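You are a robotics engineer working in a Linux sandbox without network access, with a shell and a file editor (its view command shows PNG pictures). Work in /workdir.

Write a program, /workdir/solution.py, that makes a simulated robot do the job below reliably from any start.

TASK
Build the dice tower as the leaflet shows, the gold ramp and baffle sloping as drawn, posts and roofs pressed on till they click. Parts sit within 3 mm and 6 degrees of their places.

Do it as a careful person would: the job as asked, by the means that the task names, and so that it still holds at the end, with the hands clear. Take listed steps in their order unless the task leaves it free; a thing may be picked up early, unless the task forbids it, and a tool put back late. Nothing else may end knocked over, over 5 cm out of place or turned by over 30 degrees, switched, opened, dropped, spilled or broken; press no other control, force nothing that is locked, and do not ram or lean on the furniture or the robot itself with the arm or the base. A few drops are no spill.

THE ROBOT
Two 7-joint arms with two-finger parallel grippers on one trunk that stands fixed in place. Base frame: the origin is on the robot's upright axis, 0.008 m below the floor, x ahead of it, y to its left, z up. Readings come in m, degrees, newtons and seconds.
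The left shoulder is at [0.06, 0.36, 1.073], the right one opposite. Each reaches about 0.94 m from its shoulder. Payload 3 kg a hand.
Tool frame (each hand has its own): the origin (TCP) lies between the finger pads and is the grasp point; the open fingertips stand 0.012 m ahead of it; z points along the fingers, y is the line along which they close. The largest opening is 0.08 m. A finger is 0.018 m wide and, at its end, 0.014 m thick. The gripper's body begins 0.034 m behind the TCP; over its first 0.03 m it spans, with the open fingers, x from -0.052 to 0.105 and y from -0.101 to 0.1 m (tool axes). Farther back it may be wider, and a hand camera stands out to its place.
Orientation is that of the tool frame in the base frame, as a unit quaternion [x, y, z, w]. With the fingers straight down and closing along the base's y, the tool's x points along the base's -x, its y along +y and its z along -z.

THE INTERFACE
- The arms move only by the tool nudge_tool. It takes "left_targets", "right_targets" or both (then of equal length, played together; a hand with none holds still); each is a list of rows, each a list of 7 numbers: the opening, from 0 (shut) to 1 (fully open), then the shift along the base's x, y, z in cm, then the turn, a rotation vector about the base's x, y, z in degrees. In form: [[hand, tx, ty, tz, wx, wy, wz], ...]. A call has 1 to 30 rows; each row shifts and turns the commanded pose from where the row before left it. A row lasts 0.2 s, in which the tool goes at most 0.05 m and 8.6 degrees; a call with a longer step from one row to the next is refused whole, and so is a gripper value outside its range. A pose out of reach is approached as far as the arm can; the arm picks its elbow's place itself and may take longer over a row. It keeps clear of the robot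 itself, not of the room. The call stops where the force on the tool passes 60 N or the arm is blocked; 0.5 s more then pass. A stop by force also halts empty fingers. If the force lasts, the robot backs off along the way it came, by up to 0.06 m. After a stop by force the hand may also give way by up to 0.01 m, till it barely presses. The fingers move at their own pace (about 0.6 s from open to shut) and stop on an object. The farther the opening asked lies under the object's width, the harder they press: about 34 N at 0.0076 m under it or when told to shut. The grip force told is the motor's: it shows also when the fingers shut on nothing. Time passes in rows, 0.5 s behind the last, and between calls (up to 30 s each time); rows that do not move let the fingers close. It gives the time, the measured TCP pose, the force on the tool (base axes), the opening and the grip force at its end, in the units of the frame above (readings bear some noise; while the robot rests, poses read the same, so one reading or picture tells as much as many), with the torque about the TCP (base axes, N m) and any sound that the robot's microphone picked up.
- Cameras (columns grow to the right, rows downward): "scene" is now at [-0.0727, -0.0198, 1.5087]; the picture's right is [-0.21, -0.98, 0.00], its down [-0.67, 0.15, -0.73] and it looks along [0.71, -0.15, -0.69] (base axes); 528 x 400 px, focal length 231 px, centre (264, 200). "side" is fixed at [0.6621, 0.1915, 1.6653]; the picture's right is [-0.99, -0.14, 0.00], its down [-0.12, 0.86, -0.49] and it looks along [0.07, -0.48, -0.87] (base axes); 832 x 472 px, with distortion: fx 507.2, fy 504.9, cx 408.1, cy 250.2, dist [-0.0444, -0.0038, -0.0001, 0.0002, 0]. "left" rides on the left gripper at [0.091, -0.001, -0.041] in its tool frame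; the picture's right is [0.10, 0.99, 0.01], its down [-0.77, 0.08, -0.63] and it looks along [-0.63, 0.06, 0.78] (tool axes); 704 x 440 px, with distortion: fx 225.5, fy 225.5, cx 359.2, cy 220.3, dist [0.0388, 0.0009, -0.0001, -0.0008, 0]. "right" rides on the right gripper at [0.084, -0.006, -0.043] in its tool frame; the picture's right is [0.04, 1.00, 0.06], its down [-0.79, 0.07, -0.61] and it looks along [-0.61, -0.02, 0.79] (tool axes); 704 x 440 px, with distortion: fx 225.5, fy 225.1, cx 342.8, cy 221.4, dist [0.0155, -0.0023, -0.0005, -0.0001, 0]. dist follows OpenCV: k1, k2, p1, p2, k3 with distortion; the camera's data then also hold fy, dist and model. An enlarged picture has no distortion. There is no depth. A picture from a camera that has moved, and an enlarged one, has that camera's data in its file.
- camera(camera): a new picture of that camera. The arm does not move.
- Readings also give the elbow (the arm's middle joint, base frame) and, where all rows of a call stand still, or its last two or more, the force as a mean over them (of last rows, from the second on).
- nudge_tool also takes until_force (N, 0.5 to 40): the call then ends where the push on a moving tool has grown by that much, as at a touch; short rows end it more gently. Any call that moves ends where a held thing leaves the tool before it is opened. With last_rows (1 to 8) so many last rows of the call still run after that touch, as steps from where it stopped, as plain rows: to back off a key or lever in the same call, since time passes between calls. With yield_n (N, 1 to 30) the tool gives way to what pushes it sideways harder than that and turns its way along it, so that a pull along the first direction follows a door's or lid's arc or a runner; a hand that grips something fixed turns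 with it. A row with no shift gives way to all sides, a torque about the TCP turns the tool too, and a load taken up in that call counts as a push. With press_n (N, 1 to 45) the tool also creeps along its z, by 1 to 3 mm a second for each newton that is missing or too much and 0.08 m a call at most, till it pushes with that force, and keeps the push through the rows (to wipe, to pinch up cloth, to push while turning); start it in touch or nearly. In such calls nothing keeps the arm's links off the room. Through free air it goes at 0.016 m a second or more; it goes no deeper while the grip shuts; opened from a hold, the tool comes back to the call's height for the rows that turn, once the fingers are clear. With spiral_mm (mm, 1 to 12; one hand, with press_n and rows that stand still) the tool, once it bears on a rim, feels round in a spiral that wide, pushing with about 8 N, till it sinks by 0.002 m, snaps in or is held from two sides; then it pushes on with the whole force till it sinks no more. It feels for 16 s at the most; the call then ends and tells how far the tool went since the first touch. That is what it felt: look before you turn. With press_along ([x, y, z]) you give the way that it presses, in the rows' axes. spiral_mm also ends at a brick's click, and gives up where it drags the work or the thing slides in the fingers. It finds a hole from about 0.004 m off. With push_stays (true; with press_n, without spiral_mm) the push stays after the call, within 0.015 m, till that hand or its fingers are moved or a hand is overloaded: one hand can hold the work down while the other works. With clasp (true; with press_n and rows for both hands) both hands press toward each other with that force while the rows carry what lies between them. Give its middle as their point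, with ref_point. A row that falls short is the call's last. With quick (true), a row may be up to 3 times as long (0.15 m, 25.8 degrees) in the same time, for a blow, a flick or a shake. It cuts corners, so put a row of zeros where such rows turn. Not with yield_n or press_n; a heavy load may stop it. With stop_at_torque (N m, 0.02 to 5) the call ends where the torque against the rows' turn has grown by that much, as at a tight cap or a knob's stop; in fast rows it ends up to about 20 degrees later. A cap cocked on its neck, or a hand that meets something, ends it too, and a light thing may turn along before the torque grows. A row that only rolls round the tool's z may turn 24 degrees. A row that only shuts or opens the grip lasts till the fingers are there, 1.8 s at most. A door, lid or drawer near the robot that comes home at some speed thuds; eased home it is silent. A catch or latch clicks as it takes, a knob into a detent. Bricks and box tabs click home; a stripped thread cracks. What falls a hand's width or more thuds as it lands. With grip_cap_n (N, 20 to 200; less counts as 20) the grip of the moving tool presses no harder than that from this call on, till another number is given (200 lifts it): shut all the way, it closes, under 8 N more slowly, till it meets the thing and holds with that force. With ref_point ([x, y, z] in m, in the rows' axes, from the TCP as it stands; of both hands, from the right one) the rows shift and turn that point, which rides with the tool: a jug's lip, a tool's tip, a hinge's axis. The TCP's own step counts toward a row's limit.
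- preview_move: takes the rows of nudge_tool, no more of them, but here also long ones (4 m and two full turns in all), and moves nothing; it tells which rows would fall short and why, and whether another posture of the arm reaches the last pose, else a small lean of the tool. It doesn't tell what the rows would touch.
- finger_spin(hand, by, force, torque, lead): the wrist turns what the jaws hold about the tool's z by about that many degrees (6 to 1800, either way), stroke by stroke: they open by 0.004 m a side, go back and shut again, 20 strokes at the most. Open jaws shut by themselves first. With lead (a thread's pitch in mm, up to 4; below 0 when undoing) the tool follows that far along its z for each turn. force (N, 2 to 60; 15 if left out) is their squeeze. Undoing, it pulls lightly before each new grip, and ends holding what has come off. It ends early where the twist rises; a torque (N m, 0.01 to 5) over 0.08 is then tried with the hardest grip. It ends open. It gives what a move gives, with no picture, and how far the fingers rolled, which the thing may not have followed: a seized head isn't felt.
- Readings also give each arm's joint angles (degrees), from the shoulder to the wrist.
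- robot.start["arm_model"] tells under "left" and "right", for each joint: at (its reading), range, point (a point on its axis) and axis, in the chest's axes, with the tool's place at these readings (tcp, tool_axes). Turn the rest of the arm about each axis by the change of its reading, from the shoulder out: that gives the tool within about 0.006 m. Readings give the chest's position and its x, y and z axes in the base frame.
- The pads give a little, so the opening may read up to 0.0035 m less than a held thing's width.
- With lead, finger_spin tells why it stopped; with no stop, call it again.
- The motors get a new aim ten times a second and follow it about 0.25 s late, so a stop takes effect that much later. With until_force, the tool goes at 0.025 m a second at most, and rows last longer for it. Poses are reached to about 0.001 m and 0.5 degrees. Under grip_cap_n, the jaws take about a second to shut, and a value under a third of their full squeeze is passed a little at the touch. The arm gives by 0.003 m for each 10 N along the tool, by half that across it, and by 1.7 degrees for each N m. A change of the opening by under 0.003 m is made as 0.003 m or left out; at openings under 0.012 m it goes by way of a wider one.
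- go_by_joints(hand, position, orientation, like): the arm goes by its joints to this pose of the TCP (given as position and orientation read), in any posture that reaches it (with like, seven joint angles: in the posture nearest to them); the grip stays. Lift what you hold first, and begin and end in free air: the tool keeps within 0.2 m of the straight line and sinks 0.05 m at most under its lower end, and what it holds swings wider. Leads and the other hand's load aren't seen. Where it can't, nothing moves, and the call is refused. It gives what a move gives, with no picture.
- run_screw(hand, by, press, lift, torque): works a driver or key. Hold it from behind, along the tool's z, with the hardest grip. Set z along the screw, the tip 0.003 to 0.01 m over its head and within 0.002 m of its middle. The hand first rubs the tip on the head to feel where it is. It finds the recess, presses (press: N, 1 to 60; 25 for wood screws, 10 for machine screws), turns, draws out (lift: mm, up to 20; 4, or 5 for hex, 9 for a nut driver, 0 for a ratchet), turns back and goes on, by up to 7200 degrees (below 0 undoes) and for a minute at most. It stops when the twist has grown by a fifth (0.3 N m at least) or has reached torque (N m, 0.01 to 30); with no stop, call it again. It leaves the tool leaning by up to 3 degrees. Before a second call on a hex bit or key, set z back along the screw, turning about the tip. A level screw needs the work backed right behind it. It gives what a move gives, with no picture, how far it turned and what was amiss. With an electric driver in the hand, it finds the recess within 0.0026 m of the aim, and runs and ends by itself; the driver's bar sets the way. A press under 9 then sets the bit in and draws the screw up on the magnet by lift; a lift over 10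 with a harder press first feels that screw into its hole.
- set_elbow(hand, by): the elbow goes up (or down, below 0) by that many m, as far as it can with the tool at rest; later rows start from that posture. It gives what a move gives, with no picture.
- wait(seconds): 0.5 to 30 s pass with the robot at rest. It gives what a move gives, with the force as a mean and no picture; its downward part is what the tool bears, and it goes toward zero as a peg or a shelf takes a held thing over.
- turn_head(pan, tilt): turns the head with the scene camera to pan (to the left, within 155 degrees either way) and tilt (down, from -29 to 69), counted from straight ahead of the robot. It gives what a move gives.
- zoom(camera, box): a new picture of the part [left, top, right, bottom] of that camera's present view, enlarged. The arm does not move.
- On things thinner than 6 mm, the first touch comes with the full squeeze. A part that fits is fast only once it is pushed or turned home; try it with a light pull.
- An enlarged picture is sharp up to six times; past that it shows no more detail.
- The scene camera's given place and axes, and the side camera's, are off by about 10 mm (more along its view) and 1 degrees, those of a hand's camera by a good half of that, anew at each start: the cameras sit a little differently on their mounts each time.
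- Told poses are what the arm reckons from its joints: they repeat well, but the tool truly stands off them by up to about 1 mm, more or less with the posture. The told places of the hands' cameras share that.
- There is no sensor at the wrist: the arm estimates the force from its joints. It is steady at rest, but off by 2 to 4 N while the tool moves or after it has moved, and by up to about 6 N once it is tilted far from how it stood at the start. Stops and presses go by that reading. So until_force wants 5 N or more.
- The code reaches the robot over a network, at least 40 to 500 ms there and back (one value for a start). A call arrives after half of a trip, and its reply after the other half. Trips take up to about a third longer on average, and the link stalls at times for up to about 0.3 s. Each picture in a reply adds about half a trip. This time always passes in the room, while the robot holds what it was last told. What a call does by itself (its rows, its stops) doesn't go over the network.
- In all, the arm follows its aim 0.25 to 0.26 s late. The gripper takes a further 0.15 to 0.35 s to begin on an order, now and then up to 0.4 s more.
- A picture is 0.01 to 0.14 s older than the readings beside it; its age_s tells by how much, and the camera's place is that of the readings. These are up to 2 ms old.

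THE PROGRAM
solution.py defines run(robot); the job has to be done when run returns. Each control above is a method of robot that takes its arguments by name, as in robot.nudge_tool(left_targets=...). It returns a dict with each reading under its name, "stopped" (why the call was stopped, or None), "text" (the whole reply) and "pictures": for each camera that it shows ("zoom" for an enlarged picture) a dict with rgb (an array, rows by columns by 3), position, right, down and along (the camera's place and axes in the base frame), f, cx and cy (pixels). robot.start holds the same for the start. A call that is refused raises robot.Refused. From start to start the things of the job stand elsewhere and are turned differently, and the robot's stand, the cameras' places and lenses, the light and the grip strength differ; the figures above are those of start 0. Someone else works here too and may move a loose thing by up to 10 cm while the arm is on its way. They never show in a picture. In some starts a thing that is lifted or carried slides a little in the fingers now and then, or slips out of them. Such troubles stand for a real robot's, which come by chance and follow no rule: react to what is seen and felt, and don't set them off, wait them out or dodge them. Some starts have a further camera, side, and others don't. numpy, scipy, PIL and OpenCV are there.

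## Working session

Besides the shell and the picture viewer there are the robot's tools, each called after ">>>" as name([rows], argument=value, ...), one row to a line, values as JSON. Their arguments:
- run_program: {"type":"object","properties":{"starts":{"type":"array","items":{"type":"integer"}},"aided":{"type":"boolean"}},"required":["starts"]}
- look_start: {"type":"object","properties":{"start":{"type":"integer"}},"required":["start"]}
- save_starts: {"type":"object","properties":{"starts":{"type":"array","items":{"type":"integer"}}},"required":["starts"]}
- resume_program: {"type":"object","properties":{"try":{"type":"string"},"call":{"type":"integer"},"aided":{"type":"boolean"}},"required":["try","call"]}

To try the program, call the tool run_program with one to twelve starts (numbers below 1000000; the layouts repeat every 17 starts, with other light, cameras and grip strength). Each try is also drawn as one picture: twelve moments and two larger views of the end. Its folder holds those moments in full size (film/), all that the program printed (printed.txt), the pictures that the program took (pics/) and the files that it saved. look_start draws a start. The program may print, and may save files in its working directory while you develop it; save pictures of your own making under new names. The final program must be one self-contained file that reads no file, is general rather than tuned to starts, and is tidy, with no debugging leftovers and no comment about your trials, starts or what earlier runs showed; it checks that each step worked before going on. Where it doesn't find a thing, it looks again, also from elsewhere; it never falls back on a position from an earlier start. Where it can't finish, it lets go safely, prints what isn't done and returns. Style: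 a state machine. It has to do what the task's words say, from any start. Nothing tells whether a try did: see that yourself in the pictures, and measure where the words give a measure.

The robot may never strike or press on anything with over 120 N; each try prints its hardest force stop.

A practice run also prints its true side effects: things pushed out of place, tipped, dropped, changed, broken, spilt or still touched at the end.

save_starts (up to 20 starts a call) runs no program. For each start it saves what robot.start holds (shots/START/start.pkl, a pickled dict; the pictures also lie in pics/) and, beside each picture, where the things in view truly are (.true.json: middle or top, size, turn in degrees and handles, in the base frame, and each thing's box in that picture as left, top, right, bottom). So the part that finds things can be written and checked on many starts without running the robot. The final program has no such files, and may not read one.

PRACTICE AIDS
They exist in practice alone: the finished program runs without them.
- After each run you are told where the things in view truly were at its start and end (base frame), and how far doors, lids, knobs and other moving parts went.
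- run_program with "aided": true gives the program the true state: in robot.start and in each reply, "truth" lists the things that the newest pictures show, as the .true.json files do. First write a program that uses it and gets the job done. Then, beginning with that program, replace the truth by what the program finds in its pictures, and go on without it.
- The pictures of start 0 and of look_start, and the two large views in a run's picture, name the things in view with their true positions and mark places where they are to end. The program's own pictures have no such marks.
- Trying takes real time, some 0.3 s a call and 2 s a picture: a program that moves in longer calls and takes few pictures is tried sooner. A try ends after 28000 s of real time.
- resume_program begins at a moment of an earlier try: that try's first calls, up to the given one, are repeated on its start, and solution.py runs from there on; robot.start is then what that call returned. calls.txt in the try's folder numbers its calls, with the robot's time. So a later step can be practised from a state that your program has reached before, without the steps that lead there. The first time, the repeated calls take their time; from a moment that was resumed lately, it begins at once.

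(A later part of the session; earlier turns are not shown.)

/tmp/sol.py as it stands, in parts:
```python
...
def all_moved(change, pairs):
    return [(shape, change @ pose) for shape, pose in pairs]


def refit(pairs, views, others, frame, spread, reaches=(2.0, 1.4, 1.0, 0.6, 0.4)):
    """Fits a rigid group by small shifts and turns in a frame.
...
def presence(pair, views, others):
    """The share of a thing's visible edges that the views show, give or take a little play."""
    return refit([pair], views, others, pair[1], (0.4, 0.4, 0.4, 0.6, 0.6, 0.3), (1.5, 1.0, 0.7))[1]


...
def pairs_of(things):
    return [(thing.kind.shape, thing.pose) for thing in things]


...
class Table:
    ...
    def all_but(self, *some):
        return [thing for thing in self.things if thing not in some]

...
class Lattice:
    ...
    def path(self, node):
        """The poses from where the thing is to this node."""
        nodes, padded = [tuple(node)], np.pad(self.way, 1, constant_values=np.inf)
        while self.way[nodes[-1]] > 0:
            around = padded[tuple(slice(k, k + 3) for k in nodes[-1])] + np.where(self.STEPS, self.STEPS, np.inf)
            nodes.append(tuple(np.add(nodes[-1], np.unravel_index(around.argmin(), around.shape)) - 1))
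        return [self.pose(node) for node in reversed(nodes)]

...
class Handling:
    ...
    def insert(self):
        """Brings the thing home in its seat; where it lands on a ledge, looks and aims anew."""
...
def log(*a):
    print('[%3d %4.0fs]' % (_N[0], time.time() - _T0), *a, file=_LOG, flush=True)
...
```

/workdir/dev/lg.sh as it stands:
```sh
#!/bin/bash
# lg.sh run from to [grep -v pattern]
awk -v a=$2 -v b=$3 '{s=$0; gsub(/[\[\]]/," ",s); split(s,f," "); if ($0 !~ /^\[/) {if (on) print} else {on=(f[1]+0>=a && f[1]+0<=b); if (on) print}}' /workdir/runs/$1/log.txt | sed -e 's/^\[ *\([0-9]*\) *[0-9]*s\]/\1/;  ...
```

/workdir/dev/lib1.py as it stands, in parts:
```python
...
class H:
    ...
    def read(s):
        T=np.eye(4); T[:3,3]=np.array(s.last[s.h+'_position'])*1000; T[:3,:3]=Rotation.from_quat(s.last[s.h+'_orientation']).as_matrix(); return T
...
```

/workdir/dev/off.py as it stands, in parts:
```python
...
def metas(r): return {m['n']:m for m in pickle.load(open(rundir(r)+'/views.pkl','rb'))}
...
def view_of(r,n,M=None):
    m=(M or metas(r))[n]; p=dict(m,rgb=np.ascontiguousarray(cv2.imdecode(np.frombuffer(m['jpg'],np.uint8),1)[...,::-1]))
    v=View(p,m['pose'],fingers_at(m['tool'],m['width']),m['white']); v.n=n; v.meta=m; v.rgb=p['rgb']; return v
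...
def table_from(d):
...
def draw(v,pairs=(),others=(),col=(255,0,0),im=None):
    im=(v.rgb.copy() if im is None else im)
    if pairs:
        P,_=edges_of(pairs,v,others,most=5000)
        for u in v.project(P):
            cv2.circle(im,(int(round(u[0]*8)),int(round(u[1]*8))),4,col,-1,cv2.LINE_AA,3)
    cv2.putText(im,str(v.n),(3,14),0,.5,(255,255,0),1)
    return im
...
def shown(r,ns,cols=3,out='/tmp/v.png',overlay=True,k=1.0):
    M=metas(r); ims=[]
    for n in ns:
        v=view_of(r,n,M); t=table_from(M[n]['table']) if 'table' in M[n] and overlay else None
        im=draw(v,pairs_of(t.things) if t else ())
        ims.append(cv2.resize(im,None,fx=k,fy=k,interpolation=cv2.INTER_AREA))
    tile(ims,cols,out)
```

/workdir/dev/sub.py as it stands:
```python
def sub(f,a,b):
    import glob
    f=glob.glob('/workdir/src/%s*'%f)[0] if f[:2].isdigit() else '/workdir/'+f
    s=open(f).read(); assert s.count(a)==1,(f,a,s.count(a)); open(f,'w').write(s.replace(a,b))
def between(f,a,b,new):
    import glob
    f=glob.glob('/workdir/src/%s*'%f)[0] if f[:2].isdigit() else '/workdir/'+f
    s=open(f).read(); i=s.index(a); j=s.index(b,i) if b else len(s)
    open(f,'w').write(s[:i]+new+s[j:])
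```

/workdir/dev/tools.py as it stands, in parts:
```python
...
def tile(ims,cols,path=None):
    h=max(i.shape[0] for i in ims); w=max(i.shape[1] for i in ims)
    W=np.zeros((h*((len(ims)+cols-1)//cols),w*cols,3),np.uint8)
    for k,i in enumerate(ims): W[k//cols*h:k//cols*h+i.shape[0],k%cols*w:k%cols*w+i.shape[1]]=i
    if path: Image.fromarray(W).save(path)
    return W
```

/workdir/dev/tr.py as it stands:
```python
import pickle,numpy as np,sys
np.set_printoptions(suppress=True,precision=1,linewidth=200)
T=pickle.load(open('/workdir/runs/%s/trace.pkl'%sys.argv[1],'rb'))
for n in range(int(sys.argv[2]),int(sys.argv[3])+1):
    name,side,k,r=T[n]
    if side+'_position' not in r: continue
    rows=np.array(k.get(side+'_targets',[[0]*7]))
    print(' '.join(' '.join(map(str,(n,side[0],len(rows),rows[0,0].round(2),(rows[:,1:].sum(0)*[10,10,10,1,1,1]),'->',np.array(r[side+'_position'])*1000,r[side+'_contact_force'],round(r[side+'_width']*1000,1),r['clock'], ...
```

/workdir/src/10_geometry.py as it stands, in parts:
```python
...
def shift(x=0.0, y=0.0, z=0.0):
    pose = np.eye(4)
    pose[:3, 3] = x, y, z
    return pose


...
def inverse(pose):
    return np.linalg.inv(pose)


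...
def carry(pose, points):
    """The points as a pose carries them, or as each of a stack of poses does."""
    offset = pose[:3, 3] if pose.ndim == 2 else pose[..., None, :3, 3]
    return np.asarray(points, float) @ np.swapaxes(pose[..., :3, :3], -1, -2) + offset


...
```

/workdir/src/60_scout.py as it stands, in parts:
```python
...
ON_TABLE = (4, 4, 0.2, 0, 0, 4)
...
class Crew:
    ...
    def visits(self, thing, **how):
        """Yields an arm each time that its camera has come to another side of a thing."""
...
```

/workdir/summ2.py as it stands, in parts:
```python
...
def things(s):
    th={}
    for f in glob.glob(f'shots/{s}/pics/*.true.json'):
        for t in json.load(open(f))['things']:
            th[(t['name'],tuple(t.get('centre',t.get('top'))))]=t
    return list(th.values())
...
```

>>> run_program(starts=[3012,3014,3011,3016,3017,3018], aided=true)

```text
start 3012: the program ran to its end; ended at 2071 s after 895 calls; force stops 0; side effects: none; picture: runs/045_start3012/film.png
truly, at the start (base frame, m): tower courtyard middle [0.828, -0.184, 0.749], turned -131.0 degrees; dice ramp middle [0.783, 0.135, 0.75], turned -86.0 degrees; gate wall middle [0.814, 0.046, 0.762], turned -91.0 degrees; window wall middle [0.855, 0.045, 0.762], turned -91.0 degrees; plain wall middle [0.773, 0.047, 0.762], turned -91.0 degrees; window wall middle [0.762, -0.423, 0.762], turned -91.0 degrees; plain wall middle [0.721, -0.422, 0.762], turned -91.0 degrees; window wall middle [0.803, -0.424, 0.762], turned -91.0 degrees; plain wall middle [0.732, 0.048, 0.762], turned -91.0 degrees; window wall middle [0.844, -0.425, 0.762], turned -91.0 degrees; dice baffle middle [0.637, 0.152, 0.749], turned -101.0 degrees; battlement crown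 middle [0.731, -0.574, 0.743], turned -107.0 degrees; grooved post middle [0.73, -0.052, 0.798], turned -91.0 degrees; grooved post middle [0.771, -0.053, 0.798], turned -91.0 degrees; grooved post middle [0.812, -0.054, 0.798], turned -91.0 degrees; grooved post middle [0.853, -0.055, 0.798], turned -91.0 degrees
truly, at the end (base frame, m): tower courtyard middle [0.623, -0.034, 0.749], turned 177.0 degrees; dice ramp middle [0.621, -0.076, 0.761], turned 177.0 degrees; gate wall middle [0.623, -0.04, 0.773], turned 176.0 degrees; window wall middle [0.623, -0.04, 0.823], turned 177.0 degrees; plain wall middle [0.657, -0.078, 0.773], turned -94.0 degrees; window wall middle [0.586, -0.073, 0.823], turned -93.0 degrees; plain wall middle [0.619, -0.111, 0.773], turned 176.0 degrees; window wall middle [0.619, -0.111, 0.823], turned 177.0 degrees; plain wall middle [0.586, -0.074, 0.773], turned -93.0 degrees; window wall middle [0.657, -0.078, 0.823], turned -93.0 degrees; dice baffle middle [0.621, -0.075, 0.81], turned 177.0 degrees; battlement crown middle [0.62, -0.075, 0.856], turned -3.0 degrees; grooved post middle [0.583, -0.109, 0.8], turned -3.0 degrees; grooved post middle [0.588, -0.038, 0.8], turned -3.0 degrees; grooved post middle [0.658, -0.042, 0.8], turned -3.0 degrees; grooved post middle [0.654, -0.113, 0.8], turned -3.0 degrees
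troubles 5 parts 19 calls 895 secs 2474

start 3014: the program ran to its end; ended at 2679 s after 1070 calls; force stops 0; side effects: none; picture: runs/045_start3014/film.png
truly, at the start (base frame, m): tower courtyard middle [0.741, -0.26, 0.764], turned -90.0 degrees; dice ramp middle [0.885, 0.114, 0.765], turned -77.0 degrees; gate wall middle [0.79, -0.5, 0.777], turned -98.0 degrees; window wall middle [0.814, -0.029, 0.777], turned 82.0 degrees; plain wall middle [0.707, -0.488, 0.777], turned 82.0 degrees; window wall middle [0.856, -0.034, 0.777], turned -98.0 degrees; plain wall middle [0.665, -0.482, 0.777], turned 82.0 degrees; window wall middle [0.749, -0.494, 0.777], turned -98.0 degrees; plain wall middle [0.772, -0.023, 0.777], turned 82.0 degrees; window wall middle [0.73, -0.017, 0.777], turned -98.0 degrees; dice baffle middle [0.782, 0.118, 0.764], turned -103.0 degrees; battlement crown middle [0.642, -0.658, 0.759], turned -137.0 degrees; grooved post middle [0.717, -0.116, 0.815], turned -98.0 degrees; grooved post middle [0.758, -0.122, 0.815], turned -98.0 degrees; grooved post middle [0.8, -0.128, 0.815], turned -98.0 degrees; grooved post middle [0.842, -0.133, 0.815], turned -98.0 degrees
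truly, at the end (base frame, m): tower courtyard middle [0.602, -0.179, 0.764], turned -8.0 degrees; dice ramp middle [0.609, -0.136, 0.776], turned -8.0 degrees; gate wall middle [0.603, -0.172, 0.789], turned 172.0 degrees; window wall middle [0.645, -0.141, 0.841], turned 82.0 degrees; plain wall middle [0.614, -0.1, 0.789], turned -8.0 degrees; window wall middle [0.614, -0.1, 0.841], turned -8.0 degrees; plain wall middle [0.644, -0.141, 0.789], turned 82.0 degrees; window wall middle [0.603, -0.172, 0.841], turned 171.0 degrees; plain wall middle [0.572, -0.13, 0.789], turned 82.0 degrees; window wall middle [0.573, -0.13, 0.841], turned -99.0 degrees; dice baffle middle [0.609, -0.135, 0.827], turned -8.0 degrees; battlement crown middle [0.608, -0.136, 0.875], turned -98.0 degrees; grooved post middle [0.65, -0.105, 0.817], turned -98.0 degrees; grooved post middle [0.639, -0.177, 0.817], turned -8.0 degrees; grooved post middle [0.578, -0.094, 0.817], turned -8.0 degrees; grooved post middle [0.567, -0.167, 0.817], turned -8.0 degrees
troubles 6 parts 19 calls 1070 secs 3294

start 3011: the program ran to its end; ended at 1688 s after 775 calls; force stops 2, the hardest at 60 N; side effects: none; picture: runs/045_start3011/film.png
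truly, at the start (base frame, m): tower courtyard middle [0.769, 0.025, 0.751], turned -61.0 degrees; dice ramp middle [0.756, 0.439, 0.752], turned -83.0 degrees; gate wall middle [0.818, -0.2, 0.764], turned -77.0 degrees; window wall middle [0.777, -0.209, 0.764], turned -77.0 degrees; plain wall middle [0.9, -0.182, 0.764], turned 103.0 degrees; window wall middle [0.675, 0.25, 0.764], turned -77.0 degrees; plain wall middle [0.757, 0.268, 0.764], turned -77.0 degrees; window wall middle [0.859, -0.191, 0.764], turned -77.0 degrees; plain wall middle [0.716, 0.259, 0.764], turned 103.0 degrees; window wall middle [0.798, 0.277, 0.764], turned -77.0 degrees; dice baffle middle [0.604, 0.332, 0.751], turned -40.0 degrees; battlement crown middle [0.865, -0.327, 0.746], turned -67.0 degrees; grooved post middle [0.697, 0.152, 0.802], turned -77.0 degrees; grooved post middle [0.738, 0.161, 0.802], turned -77.0 degrees; grooved post middle [0.779, 0.17, 0.802], turned -77.0 degrees; grooved post middle [0.819, 0.179, 0.802], turned -77.0 degrees
truly, at the end (base frame, m): tower courtyard middle [0.608, 0.084, 0.751], turned -165.0 degrees; dice ramp middle [0.619, 0.043, 0.763], turned -165.0 degrees; gate wall middle [0.609, 0.078, 0.776], turned -165.0 degrees; window wall middle [0.627, 0.007, 0.827], turned -166.0 degrees; plain wall middle [0.628, 0.007, 0.776], turned 14.0 degrees; window wall middle [0.583, 0.034, 0.827], turned -76.0 degrees; plain wall middle [0.653, 0.051, 0.776], turned -75.0 degrees; window wall middle [0.609, 0.077, 0.827], turned 15.0 degrees; plain wall middle [0.584, 0.034, 0.776], turned 104.0 degrees; window wall middle [0.653, 0.051, 0.827], turned -75.0 degrees; dice baffle middle [0.618, 0.044, 0.814], turned -165.0 degrees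; battlement crown middle [0.618, 0.043, 0.861], turned -76.0 degrees; grooved post middle [0.574, 0.069, 0.804], turned -75.0 degrees; grooved post middle [0.644, 0.087, 0.804], turned -165.0 degrees; grooved post middle [0.663, 0.017, 0.804], turned -165.0 degrees; grooved post middle [0.593, -0.002, 0.804], turned -165.0 degrees
troubles 3 parts 19 calls 775 secs 2168

start 3016: the program ran to its end; ended at 2089 s after 891 calls; force stops 0; side effects: none; picture: runs/045_start3016/film.png
truly, at the start (base frame, m): tower courtyard middle [0.67, -0.286, 0.754], turned -117.0 degrees; dice ramp middle [0.848, -0.03, 0.755], turned -107.0 degrees; gate wall middle [0.709, -0.077, 0.768], turned -102.0 degrees; window wall middle [0.61, -0.536, 0.768], turned -102.0 degrees; plain wall middle [0.789, -0.094, 0.768], turned -102.0 degrees; window wall middle [0.69, -0.554, 0.768], turned 78.0 degrees; plain wall middle [0.65, -0.545, 0.768], turned -102.0 degrees; window wall middle [0.749, -0.086, 0.768], turned 78.0 degrees; plain wall middle [0.829, -0.103, 0.768], turned -102.0 degrees; window wall middle [0.73, -0.562, 0.768], turned -102.0 degrees; dice baffle middle [0.641, 0.036, 0.754], turned -108.0 degrees; battlement crown middle [0.744, -0.659, 0.749], turned -74.0 degrees; grooved post middle [0.688, -0.175, 0.804], turned -102.0 degrees; grooved post middle [0.728, -0.183, 0.804], turned -102.0 degrees; grooved post middle [0.768, -0.192, 0.804], turned -102.0 degrees; grooved post middle [0.808, -0.201, 0.804], turned -102.0 degrees
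truly, at the end (base frame, m): tower courtyard middle [0.667, -0.289, 0.754], turned -119.0 degrees; dice ramp middle [0.704, -0.31, 0.767], turned -119.0 degrees; gate wall middle [0.673, -0.293, 0.779], turned -119.0 degrees; window wall middle [0.687, -0.341, 0.829], turned 151.0 degrees; plain wall middle [0.721, -0.279, 0.779], turned 151.0 degrees; window wall middle [0.735, -0.327, 0.829], turned 61.0 degrees; plain wall middle [0.687, -0.341, 0.779], turned 151.0 degrees; window wall middle [0.673, -0.292, 0.829], turned 60.0 degrees; plain wall middle [0.735, -0.327, 0.779], turned -119.0 degrees; window wall middle [0.721, -0.279, 0.829], turned 151.0 degrees; dice baffle middle [0.704, -0.309, 0.816], turned -119.0 degrees; battlement crown middle [0.704, -0.31, 0.862], turned -119.0 degrees; grooved post middle [0.656, -0.323, 0.806], turned -119.0 degrees; grooved post middle [0.69, -0.262, 0.806], turned -29.0 degrees; grooved post middle [0.752, -0.296, 0.806], turned -29.0 degrees; grooved post middle [0.718, -0.358, 0.806], turned -119.0 degrees
troubles 6 parts 19 calls 891 secs 2684

start 3017: the program ran to its end; ended at 2433 s after 913 calls; force stops 0; side effects: none; picture: runs/045_start3017/film.png
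truly, at the start (base frame, m): tower courtyard middle [0.738, -0.174, 0.746], turned -99.0 degrees; dice ramp middle [0.892, 0.229, 0.747], turned -44.0 degrees; gate wall middle [0.809, -0.424, 0.759], turned -93.0 degrees; window wall middle [0.793, 0.048, 0.759], turned 87.0 degrees; plain wall middle [0.75, 0.05, 0.759], turned -93.0 degrees; window wall middle [0.835, 0.046, 0.759], turned -93.0 degrees; plain wall middle [0.681, -0.417, 0.759], turned 87.0 degrees; window wall middle [0.766, -0.421, 0.759], turned -93.0 degrees; plain wall middle [0.708, 0.053, 0.759], turned 87.0 degrees; window wall middle [0.724, -0.419, 0.759], turned 87.0 degrees; dice baffle middle [0.692, 0.185, 0.746], turned -51.0 degrees; battlement crown middle [0.853, -0.527, 0.74], turned -72.0 degrees; grooved post middle [0.702, -0.047, 0.797], turned -93.0 degrees; grooved post middle [0.745, -0.05, 0.797], turned -93.0 degrees; grooved post middle [0.787, -0.052, 0.797], turned -93.0 degrees; grooved post middle [0.829, -0.054, 0.797], turned -93.0 degrees
truly, at the end (base frame, m): tower courtyard middle [0.601, -0.074, 0.746], turned 179.0 degrees; dice ramp middle [0.6, -0.117, 0.758], turned 179.0 degrees; gate wall middle [0.601, -0.08, 0.771], turned 179.0 degrees; window wall middle [0.637, -0.118, 0.823], turned 89.0 degrees; plain wall middle [0.637, -0.118, 0.771], turned -91.0 degrees; window wall middle [0.601, -0.08, 0.823], turned 179.0 degrees; plain wall middle [0.6, -0.154, 0.771], turned -1.0 degrees; window wall middle [0.6, -0.153, 0.823], turned 179.0 degrees; plain wall middle [0.564, -0.117, 0.771], turned 89.0 degrees; window wall middle [0.564, -0.117, 0.823], turned 89.0 degrees; dice baffle middle [0.601, -0.117, 0.809], turned 179.0 degrees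; battlement crown middle [0.601, -0.117, 0.857], turned -91.0 degrees; grooved post middle [0.638, -0.081, 0.799], turned -1.0 degrees; grooved post middle [0.563, -0.153, 0.799], turned -1.0 degrees; grooved post middle [0.565, -0.08, 0.799], turned -1.0 degrees; grooved post middle [0.637, -0.154, 0.799], turned -1.0 degrees
troubles 6 parts 19 calls 913 secs 2850

start 3018: the program ran to its end; ended at 2282 s after 933 calls; force stops 0; side effects: none; picture: runs/045_start3018/film.png
truly, at the start (base frame, m): tower courtyard middle [0.789, -0.15, 0.751], turned -62.0 degrees; dice ramp middle [0.833, 0.278, 0.752], turned -81.0 degrees; gate wall middle [0.756, -0.371, 0.765], turned -89.0 degrees; window wall middle [0.712, -0.371, 0.765], turned -89.0 degrees; plain wall middle [0.752, 0.099, 0.765], turned -89.0 degrees; window wall middle [0.708, 0.099, 0.765], turned -89.0 degrees; plain wall middle [0.796, 0.1, 0.765], turned -89.0 degrees; window wall middle [0.8, -0.37, 0.765], turned -89.0 degrees; plain wall middle [0.84, 0.1, 0.765], turned -89.0 degrees; window wall middle [0.844, -0.37, 0.765], turned -89.0 degrees; dice baffle middle [0.686, 0.217, 0.751], turned -116.0 degrees; battlement crown middle [0.813, -0.528, 0.745], turned -39.0 degrees; grooved post middle [0.709, -0.001, 0.804], turned -89.0 degrees; grooved post middle [0.753, -0.001, 0.804], turned -89.0 degrees; grooved post middle [0.797, 0.0, 0.804], turned -89.0 degrees; grooved post middle [0.841, 0.0, 0.804], turned -89.0 degrees
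truly, at the end (base frame, m): tower courtyard middle [0.61, 0.0, 0.751], turned 178.0 degrees; dice ramp middle [0.609, -0.044, 0.764], turned 178.0 degrees; gate wall middle [0.61, -0.007, 0.777], turned 178.0 degrees; window wall middle [0.571, -0.043, 0.831], turned -92.0 degrees; plain wall middle [0.571, -0.043, 0.777], turned -93.0 degrees; window wall middle [0.61, -0.007, 0.831], turned -2.0 degrees; plain wall middle [0.646, -0.046, 0.777], turned -92.0 degrees; window wall middle [0.607, -0.082, 0.831], turned 178.0 degrees; plain wall middle [0.607, -0.082, 0.777], turned -2.0 degrees; window wall middle [0.646, -0.046, 0.831], turned -92.0 degrees; dice baffle middle [0.609, -0.044, 0.817], turned 178.0 degrees; battlement crown middle [0.608, -0.045, 0.866], turned -3.0 degrees; grooved post middle [0.572, -0.005, 0.806], turned -2.0 degrees; grooved post middle [0.648, -0.008, 0.806], turned -2.0 degrees; grooved post middle [0.569, -0.081, 0.806], turned 178.0 degrees; grooved post middle [0.645, -0.084, 0.806], turned -2.0 degrees
troubles 7 parts 19 calls 933 secs 2799
```

```bash
cd /workdir && for d in runs/045*; do echo $d; grep -E '^\[ *[0-9]+ +[0-9]+s\] TROUBLE|NOT SEATED' $d/log.txt | cut -c1-150; done; grep -h ' seated .*wall' runs/045*/log.txt | sed 's/.*wall \(\[[^]]*\]\).*/\1/' | tr '\n' ' '
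```

```text
runs/045_start3011
[400  795s]   NOT SEATED window wall [0.8, 0.71, 0.57, 0.56, 0.59, 0.53, 0.66, 0.61] vs truth [-0.2  1.1  1.2] yaw 0.2 tilt 0/0.0
[400  795s] TROUBLE the window wall does not show in its seat
[476 1126s]   NOT SEATED window wall [0.94, 0.94, 0.73, 0.71, 0.47, 0.49, 0.64, 0.66] vs truth [-1.1  0.6  1.5] yaw 0.2 tilt 0/0.0
[476 1126s] TROUBLE the window wall does not show in its seat
[557 1414s]   NOT SEATED window wall [0.76, 0.71, 0.98, 0.95, 0.77, 0.65, 0.54, 0.58] vs truth [-0.6 -1.   1. ] yaw 0.1 tilt 0/0.0
[557 1414s] TROUBLE the window wall does not show in its seat
runs/045_start3012
[315  662s]   NOT SEATED plain wall [0.91, 0.9, 0.63, 0.53, 0.57, 0.55, 0.52, 0.96] vs truth [-0.6  0.3  0.2] yaw -0.3 tilt 0/0.0
[315  662s] TROUBLE the plain wall does not show in its seat
[438 1065s]   NOT SEATED plain wall [0.98, 0.95, 0.65, 0.64, 0.55, 0.53, 0.5, 0.4] vs truth [-0.2  0.8  0.4] yaw 0.5 tilt 0/0.0
[438 1065s] TROUBLE the plain wall does not show in its seat
[549 1418s]   NOT SEATED window wall [1.0, 0.93, 0.64, 0.52, 0.56, 0.44, 0.53, 0.96] vs truth [ 0.1 -0.1  0.6] yaw 0.5 tilt 0/0.0
[549 1418s] TROUBLE the window wall does not show in its seat
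[627 1722s]   NOT SEATED window wall [0.99, 0.91, 0.63, 0.57, 0.74, 0.63, 0.64, 0.56] vs truth [ 0.1 -0.5  0.7] yaw 0.5 tilt 0/0.0
[627 1722s] TROUBLE the window wall does not show in its seat
[702 2004s]   NOT SEATED window wall [0.98, 0.95, 0.66, 0.57, 0.62, 0.58, 0.6, 0.53] vs truth [-0.3 -0.3  0.8] yaw 0.5 tilt 0/0.0
[702 2004s] TROUBLE the window wall does not show in its seat
runs/045_start3014
[261  547s]   NOT SEATED gate wall [0.9, 0.86, 0.7, 0.67, 0.85, 0.72, 0.65, 0.79] vs truth [-0.2 -0.7  0.4] yaw -0.2 tilt 0/0.0
[261  547s] TROUBLE the gate wall does not show in its seat
[341  811s]   NOT SEATED plain wall [0.93, 0.9, 0.63, 0.63, 0.66, 0.58, 0.51, 0.38] vs truth [-0.7 -1.   0.6] yaw -0.1 tilt 0/0.0
[341  811s] TROUBLE the plain wall does not show in its seat
[424 1163s]   NOT SEATED plain wall [0.93, 0.89, 0.63, 0.61, 0.71, 0.62, 0.55, 0.61] vs truth [-0.7 -0.5  0.6] yaw -0.1 tilt 0/0.0
[424 1163s] TROUBLE the plain wall does not show in its seat
[567 1564s]   NOT SEATED window wall [0.98, 0.87, 0.65, 0.65, 0.68, 0.7, 0.64, 0.55] vs truth [-1.   0.1  0.5] yaw -0.1 tilt 0/0.0
[567 1564s] TROUBLE the window wall does not show in its seat
[647 1863s]   NOT SEATED window wall [0.96, 0.92, 0.59, 0.6, 0.59, 0.43, 0.63, 0.96] vs truth [-1.1 -1.   0.6] yaw 0.6 tilt 0/0.0
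[647 1863s] TROUBLE the window wall does not show in its seat
[856 2403s] TROUBLE the fingers do not hold the roof
runs/045_start3016
[277  658s]   NOT SEATED plain wall [0.81, 0.82, 0.65, 0.6, 0.82, 0.71, 0.76, 0.69] vs truth [ 1.  -0.9 -0.1] yaw 0.1 tilt 0/0.0
[277  658s] TROUBLE the plain wall does not show in its seat
[355  954s]   NOT SEATED plain wall [0.78, 0.8, 0.58, 0.57, 0.66, 0.58, 0.73, 0.73] vs truth [-0.  -0.6  0.2] yaw 0.0 tilt 0/0.0
[355  954s] TROUBLE the plain wall does not show in its seat
[479 1369s]   NOT SEATED window wall [0.78, 0.69, 0.74, 0.68, 0.71, 0.6, 0.6, 0.58] vs truth [ 0.7 -0.5  0.6] yaw 0.1 tilt 0/0.0
[479 1369s] TROUBLE the window wall does not show in its seat
[556 1668s]   NOT SEATED window wall [0.86, 0.81, 0.61, 0.65, 0.7, 0.65, 0.75, 0.7] vs truth [ 0.6 -0.8  0.5] yaw 0.1 tilt 0/0.0
[556 1668s] TROUBLE the window wall does not show in its seat
[640 1960s]   NOT SEATED window wall [0.84, 0.79, 0.73, 0.66, 0.6, 0.61, 0.67, 0.61] vs truth [ 0.6 -0.5  0.9] yaw 0.2 tilt 0/0.0
[640 1960s] TROUBLE the window wall does not show in its seat
[715 2223s]   NOT SEATED window wall [0.83, 0.75, 0.6, 0.62, 0.8, 0.77, 0.6, 0.63] vs truth [1.  0.  0.7] yaw 0.1 tilt 0/0.0
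[715 2223s] TROUBLE the window wall does not show in its seat
runs/045_start3017
[276  641s]   NOT SEATED gate wall [0.77, 0.68, 0.58, 0.6, 0.64, 0.58, 0.67, 0.75] vs truth [ 0.2 -0.1  0.5] yaw 0.6 tilt 0/0.0
[276  641s] TROUBLE the gate wall does not show in its seat
[355  963s]   NOT SEATED plain wall [0.76, 0.74, 0.53, 0.58, 0.51, 0.56, 0.55, 0.57] vs truth [0.9 0.2 0.3] yaw -0.5 tilt 0/0.0
[355  963s] TROUBLE the plain wall does not show in its seat
[437 1341s]   NOT SEATED plain wall [0.49, 0.66, 0.65, 0.61, 0.6, 0.55, 0.65, 0.67] vs truth [ 0.7 -0.6  0.6] yaw -0.1 tilt 0/0.0
[437 1341s] TROUBLE the plain wall does not show in its seat
[573 1790s]   NOT SEATED window wall [0.72, 0.59, 0.67, 0.6, 0.59, 0.53, 0.55, 0.97] vs truth [-0.1 -0.3  0.5] yaw -0.1 tilt 0/0.0
[573 1790s] TROUBLE the window wall does not show in its seat
[683 2156s]   NOT SEATED window wall [0.8, 0.75, 0.72, 0.74, 0.58, 0.52, 0.62, 0.97] vs truth [ 0.  -0.6  0.3] yaw -0.1 tilt 0/0.0
[683 2156s] TROUBLE the window wall does not show in its seat
[852 2628s] TROUBLE the fingers do not hold the roof
runs/045_start3018
[316  671s]   NOT SEATED plain wall [0.93, 0.94, 0.8, 0.71, 0.54, 0.53, 0.62, 0.54] vs truth [-0.5 -0.1 -0.1] yaw 0.0 tilt 0/0.0
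[316  671s] TROUBLE the plain wall does not show in its seat
[399  969s]   NOT SEATED plain wall [0.55, 0.62, 0.61, 0.57, 0.52, 0.42, 0.75, 0.73] vs truth [ 0.8 -1.2 -0.6] yaw 0.0 tilt 0/0.0
[399  969s] TROUBLE the plain wall does not show in its seat
[448 1235s] TROUBLE the baffle has been moved
[550 1608s]   NOT SEATED window wall [0.99, 0.9, 0.56, 0.58, 0.8, 0.86, 0.63, 0.67] vs truth [-0.2 -0.  -0.1] yaw 0.0 tilt 0/0.0
[550 1608s] TROUBLE the window wall does not show in its seat
[630 1885s]   NOT SEATED window wall [0.95, 0.91, 0.6, 0.53, 0.61, 0.55, 0.54, 0.5] vs truth [-0.   0.2 -0.5] yaw -0.0 tilt 0/0.0
[630 1885s] TROUBLE the window wall does not show in its seat
[703 2157s]   NOT SEATED window wall [0.87, 0.81, 0.55, 0.53, 0.74, 0.63, 0.63, 0.58] vs truth [-0.3 -1.4 -0.8] yaw 0.0 tilt 0/0.0
[703 2157s] TROUBLE the window wall does not show in its seat
[780 2406s]   NOT SEATED window wall [0.94, 0.93, 0.58, 0.55, 0.54, 0.47, 0.54, 0.5] vs truth [-0.7 -0.5 -0.5] yaw -0.0 tilt 0/0.0
[780 2406s] TROUBLE the window wall does not show in its seat
[0.72, 0.79, 0.46, 0.52, 0.57, 0.41] [0.93, 0.9, 0.96, 0.64] [0.84, 0.85, 0.6, 0.42] [0.89, 0.63] [0.74, 0.21] [0.73, 0.4] [0.97, 0.94, 0.57, 0.55, 0.51, 0.51, 0.75, 0.53] [0.83, 0.17] [0.0, 0.47, 0.64, 0.48] [0.99, 0.8] [0.79, 0.16] [0.93, 0.9, 0.77, 0.6] [0.93, 0.76] [0.72, 0.37] [0.74, 0.52] [0.8, 0.17] [0.98, 0.97, 0.59, 0.36] [0.82, 0.81, 0.75, 0.51] 
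```

```bash
cd /workdir/dev && bash lg.sh 045_start3012 300 316 | cut -c1-150; cat > /tmp/a.py <<'EOF'
import sys; sys.path.insert(0,'/workdir/dev')
from off import *
ims=[]
for r,n0 in (('045_start3012',315),('045_start3016',556)):
    M=metas(r); ns=[n for n in M if n<=n0][-6:][1::2]
    for n in ns:
        t=table_from(M[n]['table']); v=view_of(r,n,M)
        prev=[k for k in M if k<n-1 and 'table' in M[k] and sum(x[2] is not None for x in M[k]['table']['things'])<len(t.tower)-1][-1]
        i=[i for i,(a,b) in enumerate(zip(M[n]['table']['things'],M[prev]['table']['things'])) if a[2] is not None and b[2] is None][0]
        w=t.things[i]; ims.append(draw(v,pairs_of([w]),pairs_of(t.all_but(w)))[:,120:584])
tile(ims,3,'/tmp/v.png')
EOF
python3 /tmp/a.py
```

```text
303 sight plain wall [0.09 -0.23 0.01 0.] 0.74 [0.74] T [-0.5 0.8 0.4] yaw -0.2 tilt 0/0.0
308 sight plain wall [-0.25 -0.41 0. -0.1] 0.74 [0.75] T [-0.8 0.4 0.4] yaw -0.3 tilt 0/0.0
311 sight plain wall [0.01 0.24 -0.06 0.03] 0.75 [0.77] T [-0.8 0.7 0.3] yaw -0.2 tilt 0/0.0
314 sight plain wall [0.2 -0.37 -0.06 -0.01] 0.73 [0.73] T [-0.6 0.3 0.2] yaw -0.3 tilt 0/0.0
315 NOT SEATED plain wall [0.91, 0.9, 0.63, 0.53, 0.57, 0.55, 0.52, 0.96] T [-0.6 0.3 0.2] yaw -0.3 tilt 0/0.0
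315 TROUBLE the plain wall does not show in its seat
315 RECOVER 
```

View /tmp/v.png

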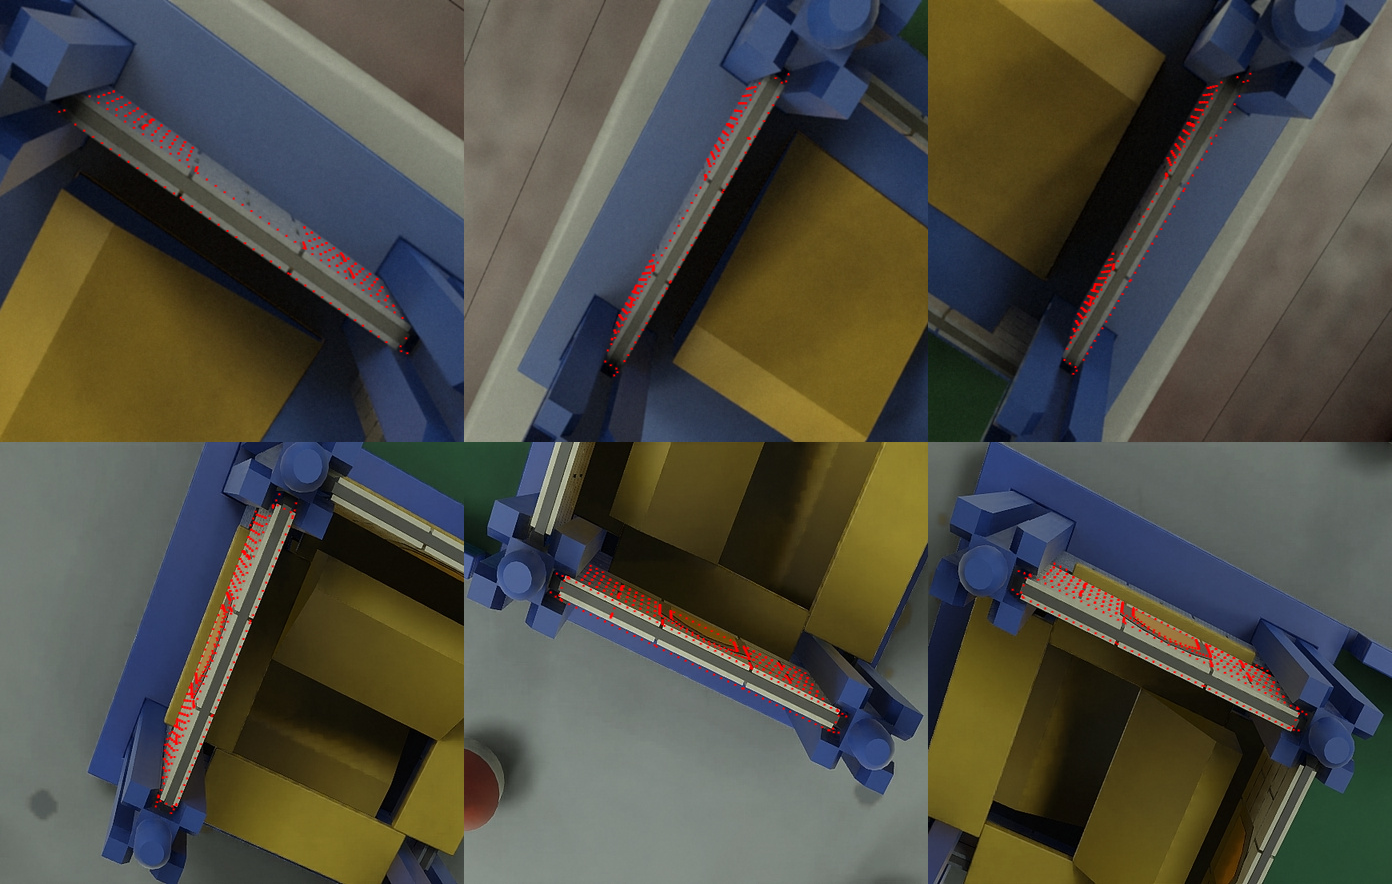

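```bash
cd /workdir/dev && cat > /tmp/a.py <<'EOF'
import sys,re; sys.path.insert(0,'/workdir/dev')
from off import *
for r in sorted(glob.glob('/workdir/runs/045*')):
    M=metas(r); L=open(r+'/log.txt').read()
    for m in re.finditer(r'\[ *(\d+) +\d+s\] +NOT SEATED.*?\[ *(\d+) +\d+s\] +SEEK',L,re.S):
        n,e=int(m[1]),int(m[2]); t=table_from(M[n]['table'])
        prev=[k for k in M if k<n-1 and 'table' in M[k] and sum(x[2] is not None for x in M[k]['table']['things'])<len(t.tower)-1][-1]
        i=[i for i,(a,b) in enumerate(zip(M[n]['table']['things'],M[prev]['table']['things'])) if a[2] is not None and b[2] is None][0]
        w=t.things[i]; s=r[-4:]+' '+w.kind.name[:4]
        for k in [k for k in M if k<=e][-6:]:
            v=view_of(r,k,M); tw=pairs_of(t.tower)
            c,sh=refit(tw,[v],(),shift(*t.courtyard.middle),ON_TABLE)
            o=all_moved(c,pairs_of(x for x in t.tower if x is not w))
            p=[presence((w.kind.shape,shift(z=z)@c@w.pose),[v],o) for z in (0,5)]
            s+='  %3.0f:%.2f/%5.2f'%(abs(carry(inverse(w.pose),v.eye)[0]),p[0],p[0]-p[1])
        print(s)
EOF
python3 /tmp/a.py
```

```text
3011 wind  105:0.72/ 0.42  170:0.86/ 0.60   77:0.70/ 0.36   95:0.79/ 0.50  173:0.84/ 0.57   91:0.80/ 0.46
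3011 wind   96:0.73/ 0.42  171:0.86/ 0.58   89:0.73/ 0.48   84:0.55/ 0.11  173:0.76/ 0.51  102:0.60/ 0.28
3011 wind  132:0.69/ 0.44   10:0.60/ 0.15  154:0.72/ 0.48  146:0.84/ 0.63    8:0.84/ 0.03  144:0.73/ 0.47
3012 plai   65:0.63/ 0.07  170:0.88/ 0.69  119:0.74/ 0.50   52:0.66/ 0.05  171:0.71/ 0.53  130:0.74/ 0.54
3012 plai   57:0.63/ 0.11  169:0.51/ 0.30  125:0.48/ 0.28   43:0.65/ 0.37  169:0.85/ 0.66  136:0.85/ 0.54
3012 wind   67:0.73/ 0.37  171:0.84/ 0.60  119:0.82/ 0.58   53:0.76/ 0.14  170:0.81/ 0.58  129:0.82/ 0.57
3012 wind  167:0.88/ 0.68   51:0.76/ 0.17  119:0.78/ 0.50  170:0.79/ 0.55   52:0.72/ 0.24  108:0.72/ 0.46
3012 wind   57:0.77/ 0.38  169:0.65/ 0.39  125:0.78/ 0.48   42:0.73/ 0.16  169:0.91/ 0.65  136:0.73/ 0.51
3014 gate  170:0.80/ 0.41   56:0.63/ 0.23  118:0.70/ 0.24  174:0.76/ 0.35   55:0.68/ 0.24  108:0.65/ 0.35
3014 plai   56:0.65/ 0.10  171:0.60/ 0.39  130:0.64/ 0.42   41:0.75/ 0.28  171:0.86/ 0.67  141:0.84/ 0.65
3014 plai  163:0.83/ 0.68   38:0.68/ 0.05  133:0.71/ 0.55  171:0.69/ 0.44   39:0.45/-0.11  119:0.83/ 0.63
3014 wind  173:0.80/ 0.49   56:0.66/ 0.09  118:0.68/ 0.40  175:0.73/ 0.47   57:0.73/ 0.30  107:0.70/ 0.35
3014 wind   67:0.73/ 0.33  174:0.89/ 0.65  122:0.78/ 0.44   52:0.75/ 0.37  174:0.71/ 0.44  132:0.75/ 0.49
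3016 plai  172:0.76/ 0.54   46:0.78/ 0.17  130:0.79/ 0.48  179:0.74/ 0.52   49:0.65/-0.04  117:0.75/ 0.45
3016 plai  167:0.87/ 0.70   31:0.73/ 0.19  141:0.51/ 0.29  171:0.75/ 0.53   30:0.79/ 0.06  132:0.83/ 0.49
3016 wind   79:0.74/ 0.31  181:0.89/ 0.61  120:0.84/ 0.54   61:0.68/ 0.33  180:0.75/ 0.35  130:0.76/ 0.42
3016 wind  172:0.74/ 0.49   49:0.73/ 0.30  129:0.82/ 0.52  177:0.88/ 0.59   46:0.70/ 0.14  120:0.62/ 0.25
3016 wind   67:0.80/ 0.31  180:0.77/ 0.50  127:0.58/ 0.27   50:0.82/ 0.19  178:0.85/ 0.58  139:0.88/ 0.62
3016 wind  166:0.92/ 0.63   31:0.67/ 0.18  141:0.67/ 0.41  172:0.71/ 0.47   31:0.74/ 0.14  131:0.86/ 0.53
3017 gate  160:0.70/ 0.36   44:0.65/ 0.03  117:0.65/ 0.27  161:0.74/ 0.36   44:0.71/ 0.30  108:0.67/ 0.25
3017 plai   53:0.59/ 0.07  160:0.71/ 0.51  122:0.82/ 0.59   40:0.75/-0.01  161:0.88/ 0.67  132:0.78/ 0.57
3017 plai  162:0.66/ 0.43   63:0.80/ 0.07  103:0.83/ 0.54  166:0.79/ 0.60   62:0.62/-0.06   93:0.65/ 0.48
3017 wind   51:0.73/ 0.26  160:0.71/ 0.45  123:0.86/ 0.58   38:0.77/ 0.15  160:0.79/ 0.49  132:0.76/ 0.51
3017 wind   43:0.80/ 0.30  158:0.74/ 0.46  128:0.80/ 0.51   29:0.74/ 0.24  158:0.75/ 0.48  138:0.86/ 0.59
3018 plai   66:0.42/-0.01  178:0.71/ 0.49  126:0.66/ 0.41   51:0.87/ 0.04  177:0.94/ 0.76  105:0.96/ 0.74
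3018 plai  169:0.60/ 0.38   50:0.49/-0.03  123:0.88/ 0.67  173:0.83/ 0.64   49:0.63/-0.04  114:0.50/ 0.31
3018 wind  172:0.76/ 0.39   47:0.73/ 0.36  129:0.85/ 0.56  176:0.89/ 0.62   46:0.65/ 0.05  117:0.64/ 0.30
3018 wind   72:0.76/ 0.25  175:0.79/ 0.57  119:0.86/ 0.58   58:0.66/ 0.29  175:0.80/ 0.53  128:0.76/ 0.54
3018 wind  169:0.74/ 0.49   50:0.71/ 0.23  123:0.81/ 0.50  174:0.90/ 0.65   49:0.67/ 0.15  114:0.67/ 0.43
3018 wind   61:0.76/ 0.36  174:0.65/ 0.40  127:0.63/ 0.37   48:0.77/ 0.16  174:0.88/ 0.62  137:0.87/ 0.60
```

```bash
cd /workdir/dev && python3 - <<'EOF'
from sub import sub
sub('60',"self.visits(thing, distance=240, slants=(6, 18, 34))","self.visits(thing, slants=(38, 28))")
sub('60',"raised + 0.16","raised + 0.2")
sub('60','''"""A pose from which the arm's camera sees the point, with the hand turned by heading; or None."""''','''"""A pose, turned by heading, from which the camera sees the point at a slant to the fingers; or None."""''')
EOF
grep -n '!' ../runs/045_start3011/log.txt | grep -v 'as much as was asked' | grep -v 'heard' | cut -c1-260 | head; grep -n -B6 'overload\|passed\|60 N\|force limit' ../runs/045_start3011/log.txt | cut -c1-200 | head -30; bash lg.sh 045_start3014 840 858 | cut -c1-170 | tail -9;  bash lg.sh 045_start3017 835 854 | cut -c1-170 | tail -9
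```

```text
31:[ 85  241s]    ! stopped in row 9 (right hand): the force on the tool passed its limit at 60 N (the readings are from after the stop); the commanded pose is now the measured one
25-[ 78  133s] front [556.7  20.  737.5] yaw 12.1 tilt 0.0
26-[ 78  133s] CHOOSE_SITE 
27-[ 78  220s]   path 16 [806.4  44.4 752.7] yaw 28.9 tilt 0.0 -> [613.7  38.9 752.7] yaw -76.1 tilt 0.0
28-[ 78  220s] SLIDE 
29-[ 80  235s]   sight courtyard [-0.04 -0.11  0.27 -0.04] 0.93 [0.93] vs truth [-0.  -1.4  1.9] yaw -0.2 tilt 0/0.0
30-[ 82  238s]   sight courtyard [ 0.5  -0.14 -0.6  -0.01] 0.9 [0.9] vs truth [ 0.5 -1.2  1.3] yaw -0.2 tilt 0/0.0
31:[ 85  241s]    ! stopped in row 9 (right hand): the force on the tool passed its limit at 60 N (the readings are from after the stop); the commanded pose is now the measured one
--
334-[696 1869s]    ! stopped in row 7 (right hand): the force on the tool changed by as much as was asked; 
335-[696 1869s]    {'until_force': 8} STOP at [ 0.3   0.26  1.34 -0.05 -0.13 -0.32] F [-0.8  3.2 -0.3] w 22.4 
336-[697 1876s]    ! stopped in row 7 (right hand): the force on the tool changed by as much as was asked; 
337-[697 1876s]    {'until_force': 18} STOP at [ 0.3   0.65  0.84  0.27 -0.17 -0.16] F [-0.3  3.   1.2] w 22.4 
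338-[698 1886s]    ! stopped in row 9 (right hand): the force on the tool changed by as much as was asked; 
339-[698 1886s]    {'until_force': 28} STOP at [ 0.48  0.88  0.84  0.37 -0.1  -0.16] F [-1.9  0.7  1. ] w 22.4 
340:[699 1899s]    ! heard: snap | stopped in row 12 (right hand): the force on the tool passed its limit at 60 N (the readings are from after the stop); the commanded pose is now the measured one
844 {'uf': 8} STOP at [0.55 0.22 0.03 -0.2 0.15 0.08] F [-2.9 -0.3 -2.5] w 22.3 CLICK
847 TAKE roof by right width 24 lean +0 cost 0.6 [37. -37. 106.]
849 sight roof [0.25 0.03 -0.01 0.04] 0.83 [0.86] 
851 sight roof [-0.52 -0.1 -0.06 0.69] 0.91 [0.94] 
854 grasped width 22.6/23.5 [0.25 -0. -0.17 -0. -0.56 0.] [0. -1.4 -0.9]
856 ! heard: thud | stopped in row 20 (right hand): the held thing left the tool; the commanded pose is now the measured one
856 carry_over TROUBLE the fingers do not hold the roof shares [0.94 0.94 0.92]
856 TROUBLE the fingers do not hold the roof
856 RECOVER 
840 steered 1 [-0.08 0.26 -0.15] [0.36 -0.36 -0.08]
841 ! heard: snap | row 8
841 {'uf': 8} STOP at [-0.03 0.14 0.13 -0.08 -0.25 -0.08] F [-2.3 -2.5 0.3] w 22.3 CLICK
844 TAKE roof by right width 24 lean +12 cost 3.0 [-37. -37. 106.]
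846 sight roof [-0.36 0.07 -0.06 -6.29] 0.82 [0.87] 
848 sight roof [0.36 0.13 0.47 0.24] 0.93 [0.97] 
852 grasp TROUBLE the fingers do not hold the roof shares [0.97 0.97 0.94]
852 TROUBLE the fingers do not hold the roof
852 RECOVER 
```

```bash
cd /workdir/dev && python3 tr.py 045_start3011 79 90 j; python3 tr.py 045_start3011 695 700; python3 tr.py 045_start3017 847 853; python3 - <<'EOF'
from off import *
shown('045_start3017',[846,848],2,overlay=True)
EOF
grep -A8 '\[852.*RECOVER' ../runs/045_start3017/log.txt | cut -c1-160
```

```text
79 r 30 0.19 [ 277.3 -28.2 -102.9 -12.4 -24.5 167.1] -> [770.6 -32.6 905.5] [-1.1, 1.3, -0.3] 15.2 193.3 [-0.9, 51.7, 35.0, 78.2, -34.9, 45.1, -167.3]
81 r 10 0.19 [ -0.5 -0.6 -113.4 -0.1 -0.1 -0.3] -> [769.6 -33.6 792.1] [0.3, 2.3, -1.1] 15.2 196.6 [2.4, 62.2, 29.7, 75.5, -39.3, 36.3, -165.1]
83 r 3 0.19 [ 1. 0.5 -8.6 -0.1 0.2 -0.2] -> [771.4 -33.5 783.9] [1.1, 2.2, -0.3] 15.2 198.5 [2.9, 63.5, 29.5, 74.0, -39.0, 36.8, -165.0]
84 r 1 0.19 [-0.6 0.3 -0.3 -0. -0.2 0.2] -> [769.8 -33. 783.1] [0.6, 1.7, -1.3] 15.2 199.4 [2.9, 63.2, 29.2, 74.8, -39.5, 35.8, -164.4]
85 r 9 0.19 [ 0.8 -0.1 -25.5 -0.2 0.3 0.2] -> [770. -32.6 757.7] [-0.1, 1.9, -0.4] 15.2 202.4 [3.9, 66.5, 28.4, 72.1, -39.8, 35.6, -165.1] now the measured one
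86 r 1 0.19 [ 0.6 -0.5 -0.1 0.2 -0.2 -0.1] -> [770.2 -32.7 757.9] [-0.3, 1.1, 0.3] 15.2 203.3 [3.9, 66.4, 28.4, 72.2, -39.9, 35.5, -165.0]
87 r 1 0.19 [ 0.3 -0.3 -0.2 0.1 -0.1 -0.1] -> [771.3 -33.7 758.1] [-0.7, 1.3, 0.6] 15.2 204.2 [3.6, 66.4, 28.4, 72.6, -40.0, 34.5, -165.0]
88 r 1 0.19 [-0.4 0.4 -0.3 -0.2 0.1 -0.1] -> [770.6 -33.1 758.3] [-1.3, 1.2, 0.6] 15.2 205.3 [3.6, 66.3, 28.4, 72.7, -40.0, 34.4, -164.9]
89 r 3 0.0 [0. 0. 0. 0. 0. 0.] -> [770.4 -32.8 758.1] [-1.6, 2.4, 2.3] 5.6 206.8 [3.9, 66.4, 28.3, 72.2, -39.8, 35.3, -164.8]
90 r 3 0.0 [ 0. 0. 5. 0. -0. -0.] -> [770.7 -32.9 760.6] [-2.2, 1.3, -5.7] 5.6 208.1 [4.2, 66.1, 28.1, 72.0, -39.9, 36.1, -164.5]
695 r 1 0.0 [-0.3 -0.1 -0.1 -0. 0. 0.1] -> [574.1 67.9 884.6] [1.2, 3.8, -2.8] 22.4 1530.3
696 r 9 0.0 [ 0. 0. -17. 0. 0. -0.] -> [573.9 68. 874.9] [-0.8, 3.2, -0.3] 22.4 1532.4 long as the tool got
697 r 9 0.0 [ 0. 0. -18. 0. 0. -0.] -> [573.9 68.3 874.4] [-0.3, 3.0, 1.2] 22.4 1534.5 long as the tool got
698 r 14 0.0 [ 0. 0. -28. 0. -0. -0.] -> [574.1 68.5 874.4] [-1.9, 0.7, 1.0] 22.4 1537.0 long as the tool got
699 r 20 0.0 [ 0. 0. -40. 0. -0. 0.] -> [574.2 69.3 868.6] [-5.2, 1.1, 2.0] 22.4 1540.0 now the measured one
700 r 3 0.4 [0. 0. 0. 0. 0. 0.] -> [574.1 69.3 868.6] [-1.2, 3.3, -0.7] 32.4 1542.1
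847 r 12 0.41 [ -0.7 0.5 -133.9 -0.2 -0.1 -6.6] -> [ 885.2 -311.2 795.7] [-2.8, -2.3, 0.9] 32.2 2234.6
849 r 2 0.41 [ 1. 0.5 -7.3 0.1 -0. 0.2] -> [ 886.5 -311.4 788. ] [-1.7, -2.1, 2.0] 32.2 2236.8
850 r 13 0.41 [ -0.3 0.7 -38.3 0.2 -0.1 0.2] -> [ 886.4 -310. 750.4] [-3.0, -2.9, 0.0] 32.2 2240.3
851 r 1 0.41 [-0.2 -0.7 -0.7 -0.1 0. -0.1] -> [ 886.5 -310.5 749. ] [-3.0, -1.1, -0.6] 32.2 2241.5
852 r 3 0.0 [0. 0. 0. 0. 0. 0.] -> [ 886.6 -310.5 749.2] [-2.9, -1.2, -0.7] 0.0 2243.4
853 r 3 0.41 [0. 0. 0. 0. 0. 0.] -> [ 886.5 -310.5 749.2] [-3.0, -1.2, -0.6] 33.0 2245.3
[852 2628s] RECOVER 
[857 2638s]   sight courtyard [ 0.03  0.19  0.09 -0.06] 0.74 [0.74] vs truth [ 1.  -0.1  0.9] yaw -0.1 tilt 0/0.0
[858 2642s]   sight courtyard [-0.06 -0.07  0.24  0.1 ] 0.75 [0.75] vs truth [ 0.9 -0.1  1.1] yaw -0.0 tilt 0/0.0
[870 2708s]     likeliest [(np.float64(0.83), [838.0, -334.0, 752.0], 0)]
[870 2728s]     likeliest [(np.float64(0.82), [838.0, -334.0, 752.0], 0)]
[883 2782s]     likeliest [(np.float64(0.84), [838.0, -334.0, 751.0], 0)]
[883 2782s]   SEEK roof [ 887. -311.  752.] [ 838.3 -333.9  732. ] yaw -77.6 tilt 0.0 
[883 2782s] CHOOSE_SITE 
[883 2784s] TAKE roof by right width 24 lean +12 cost 0.7 [-37. -37. 106.]
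```

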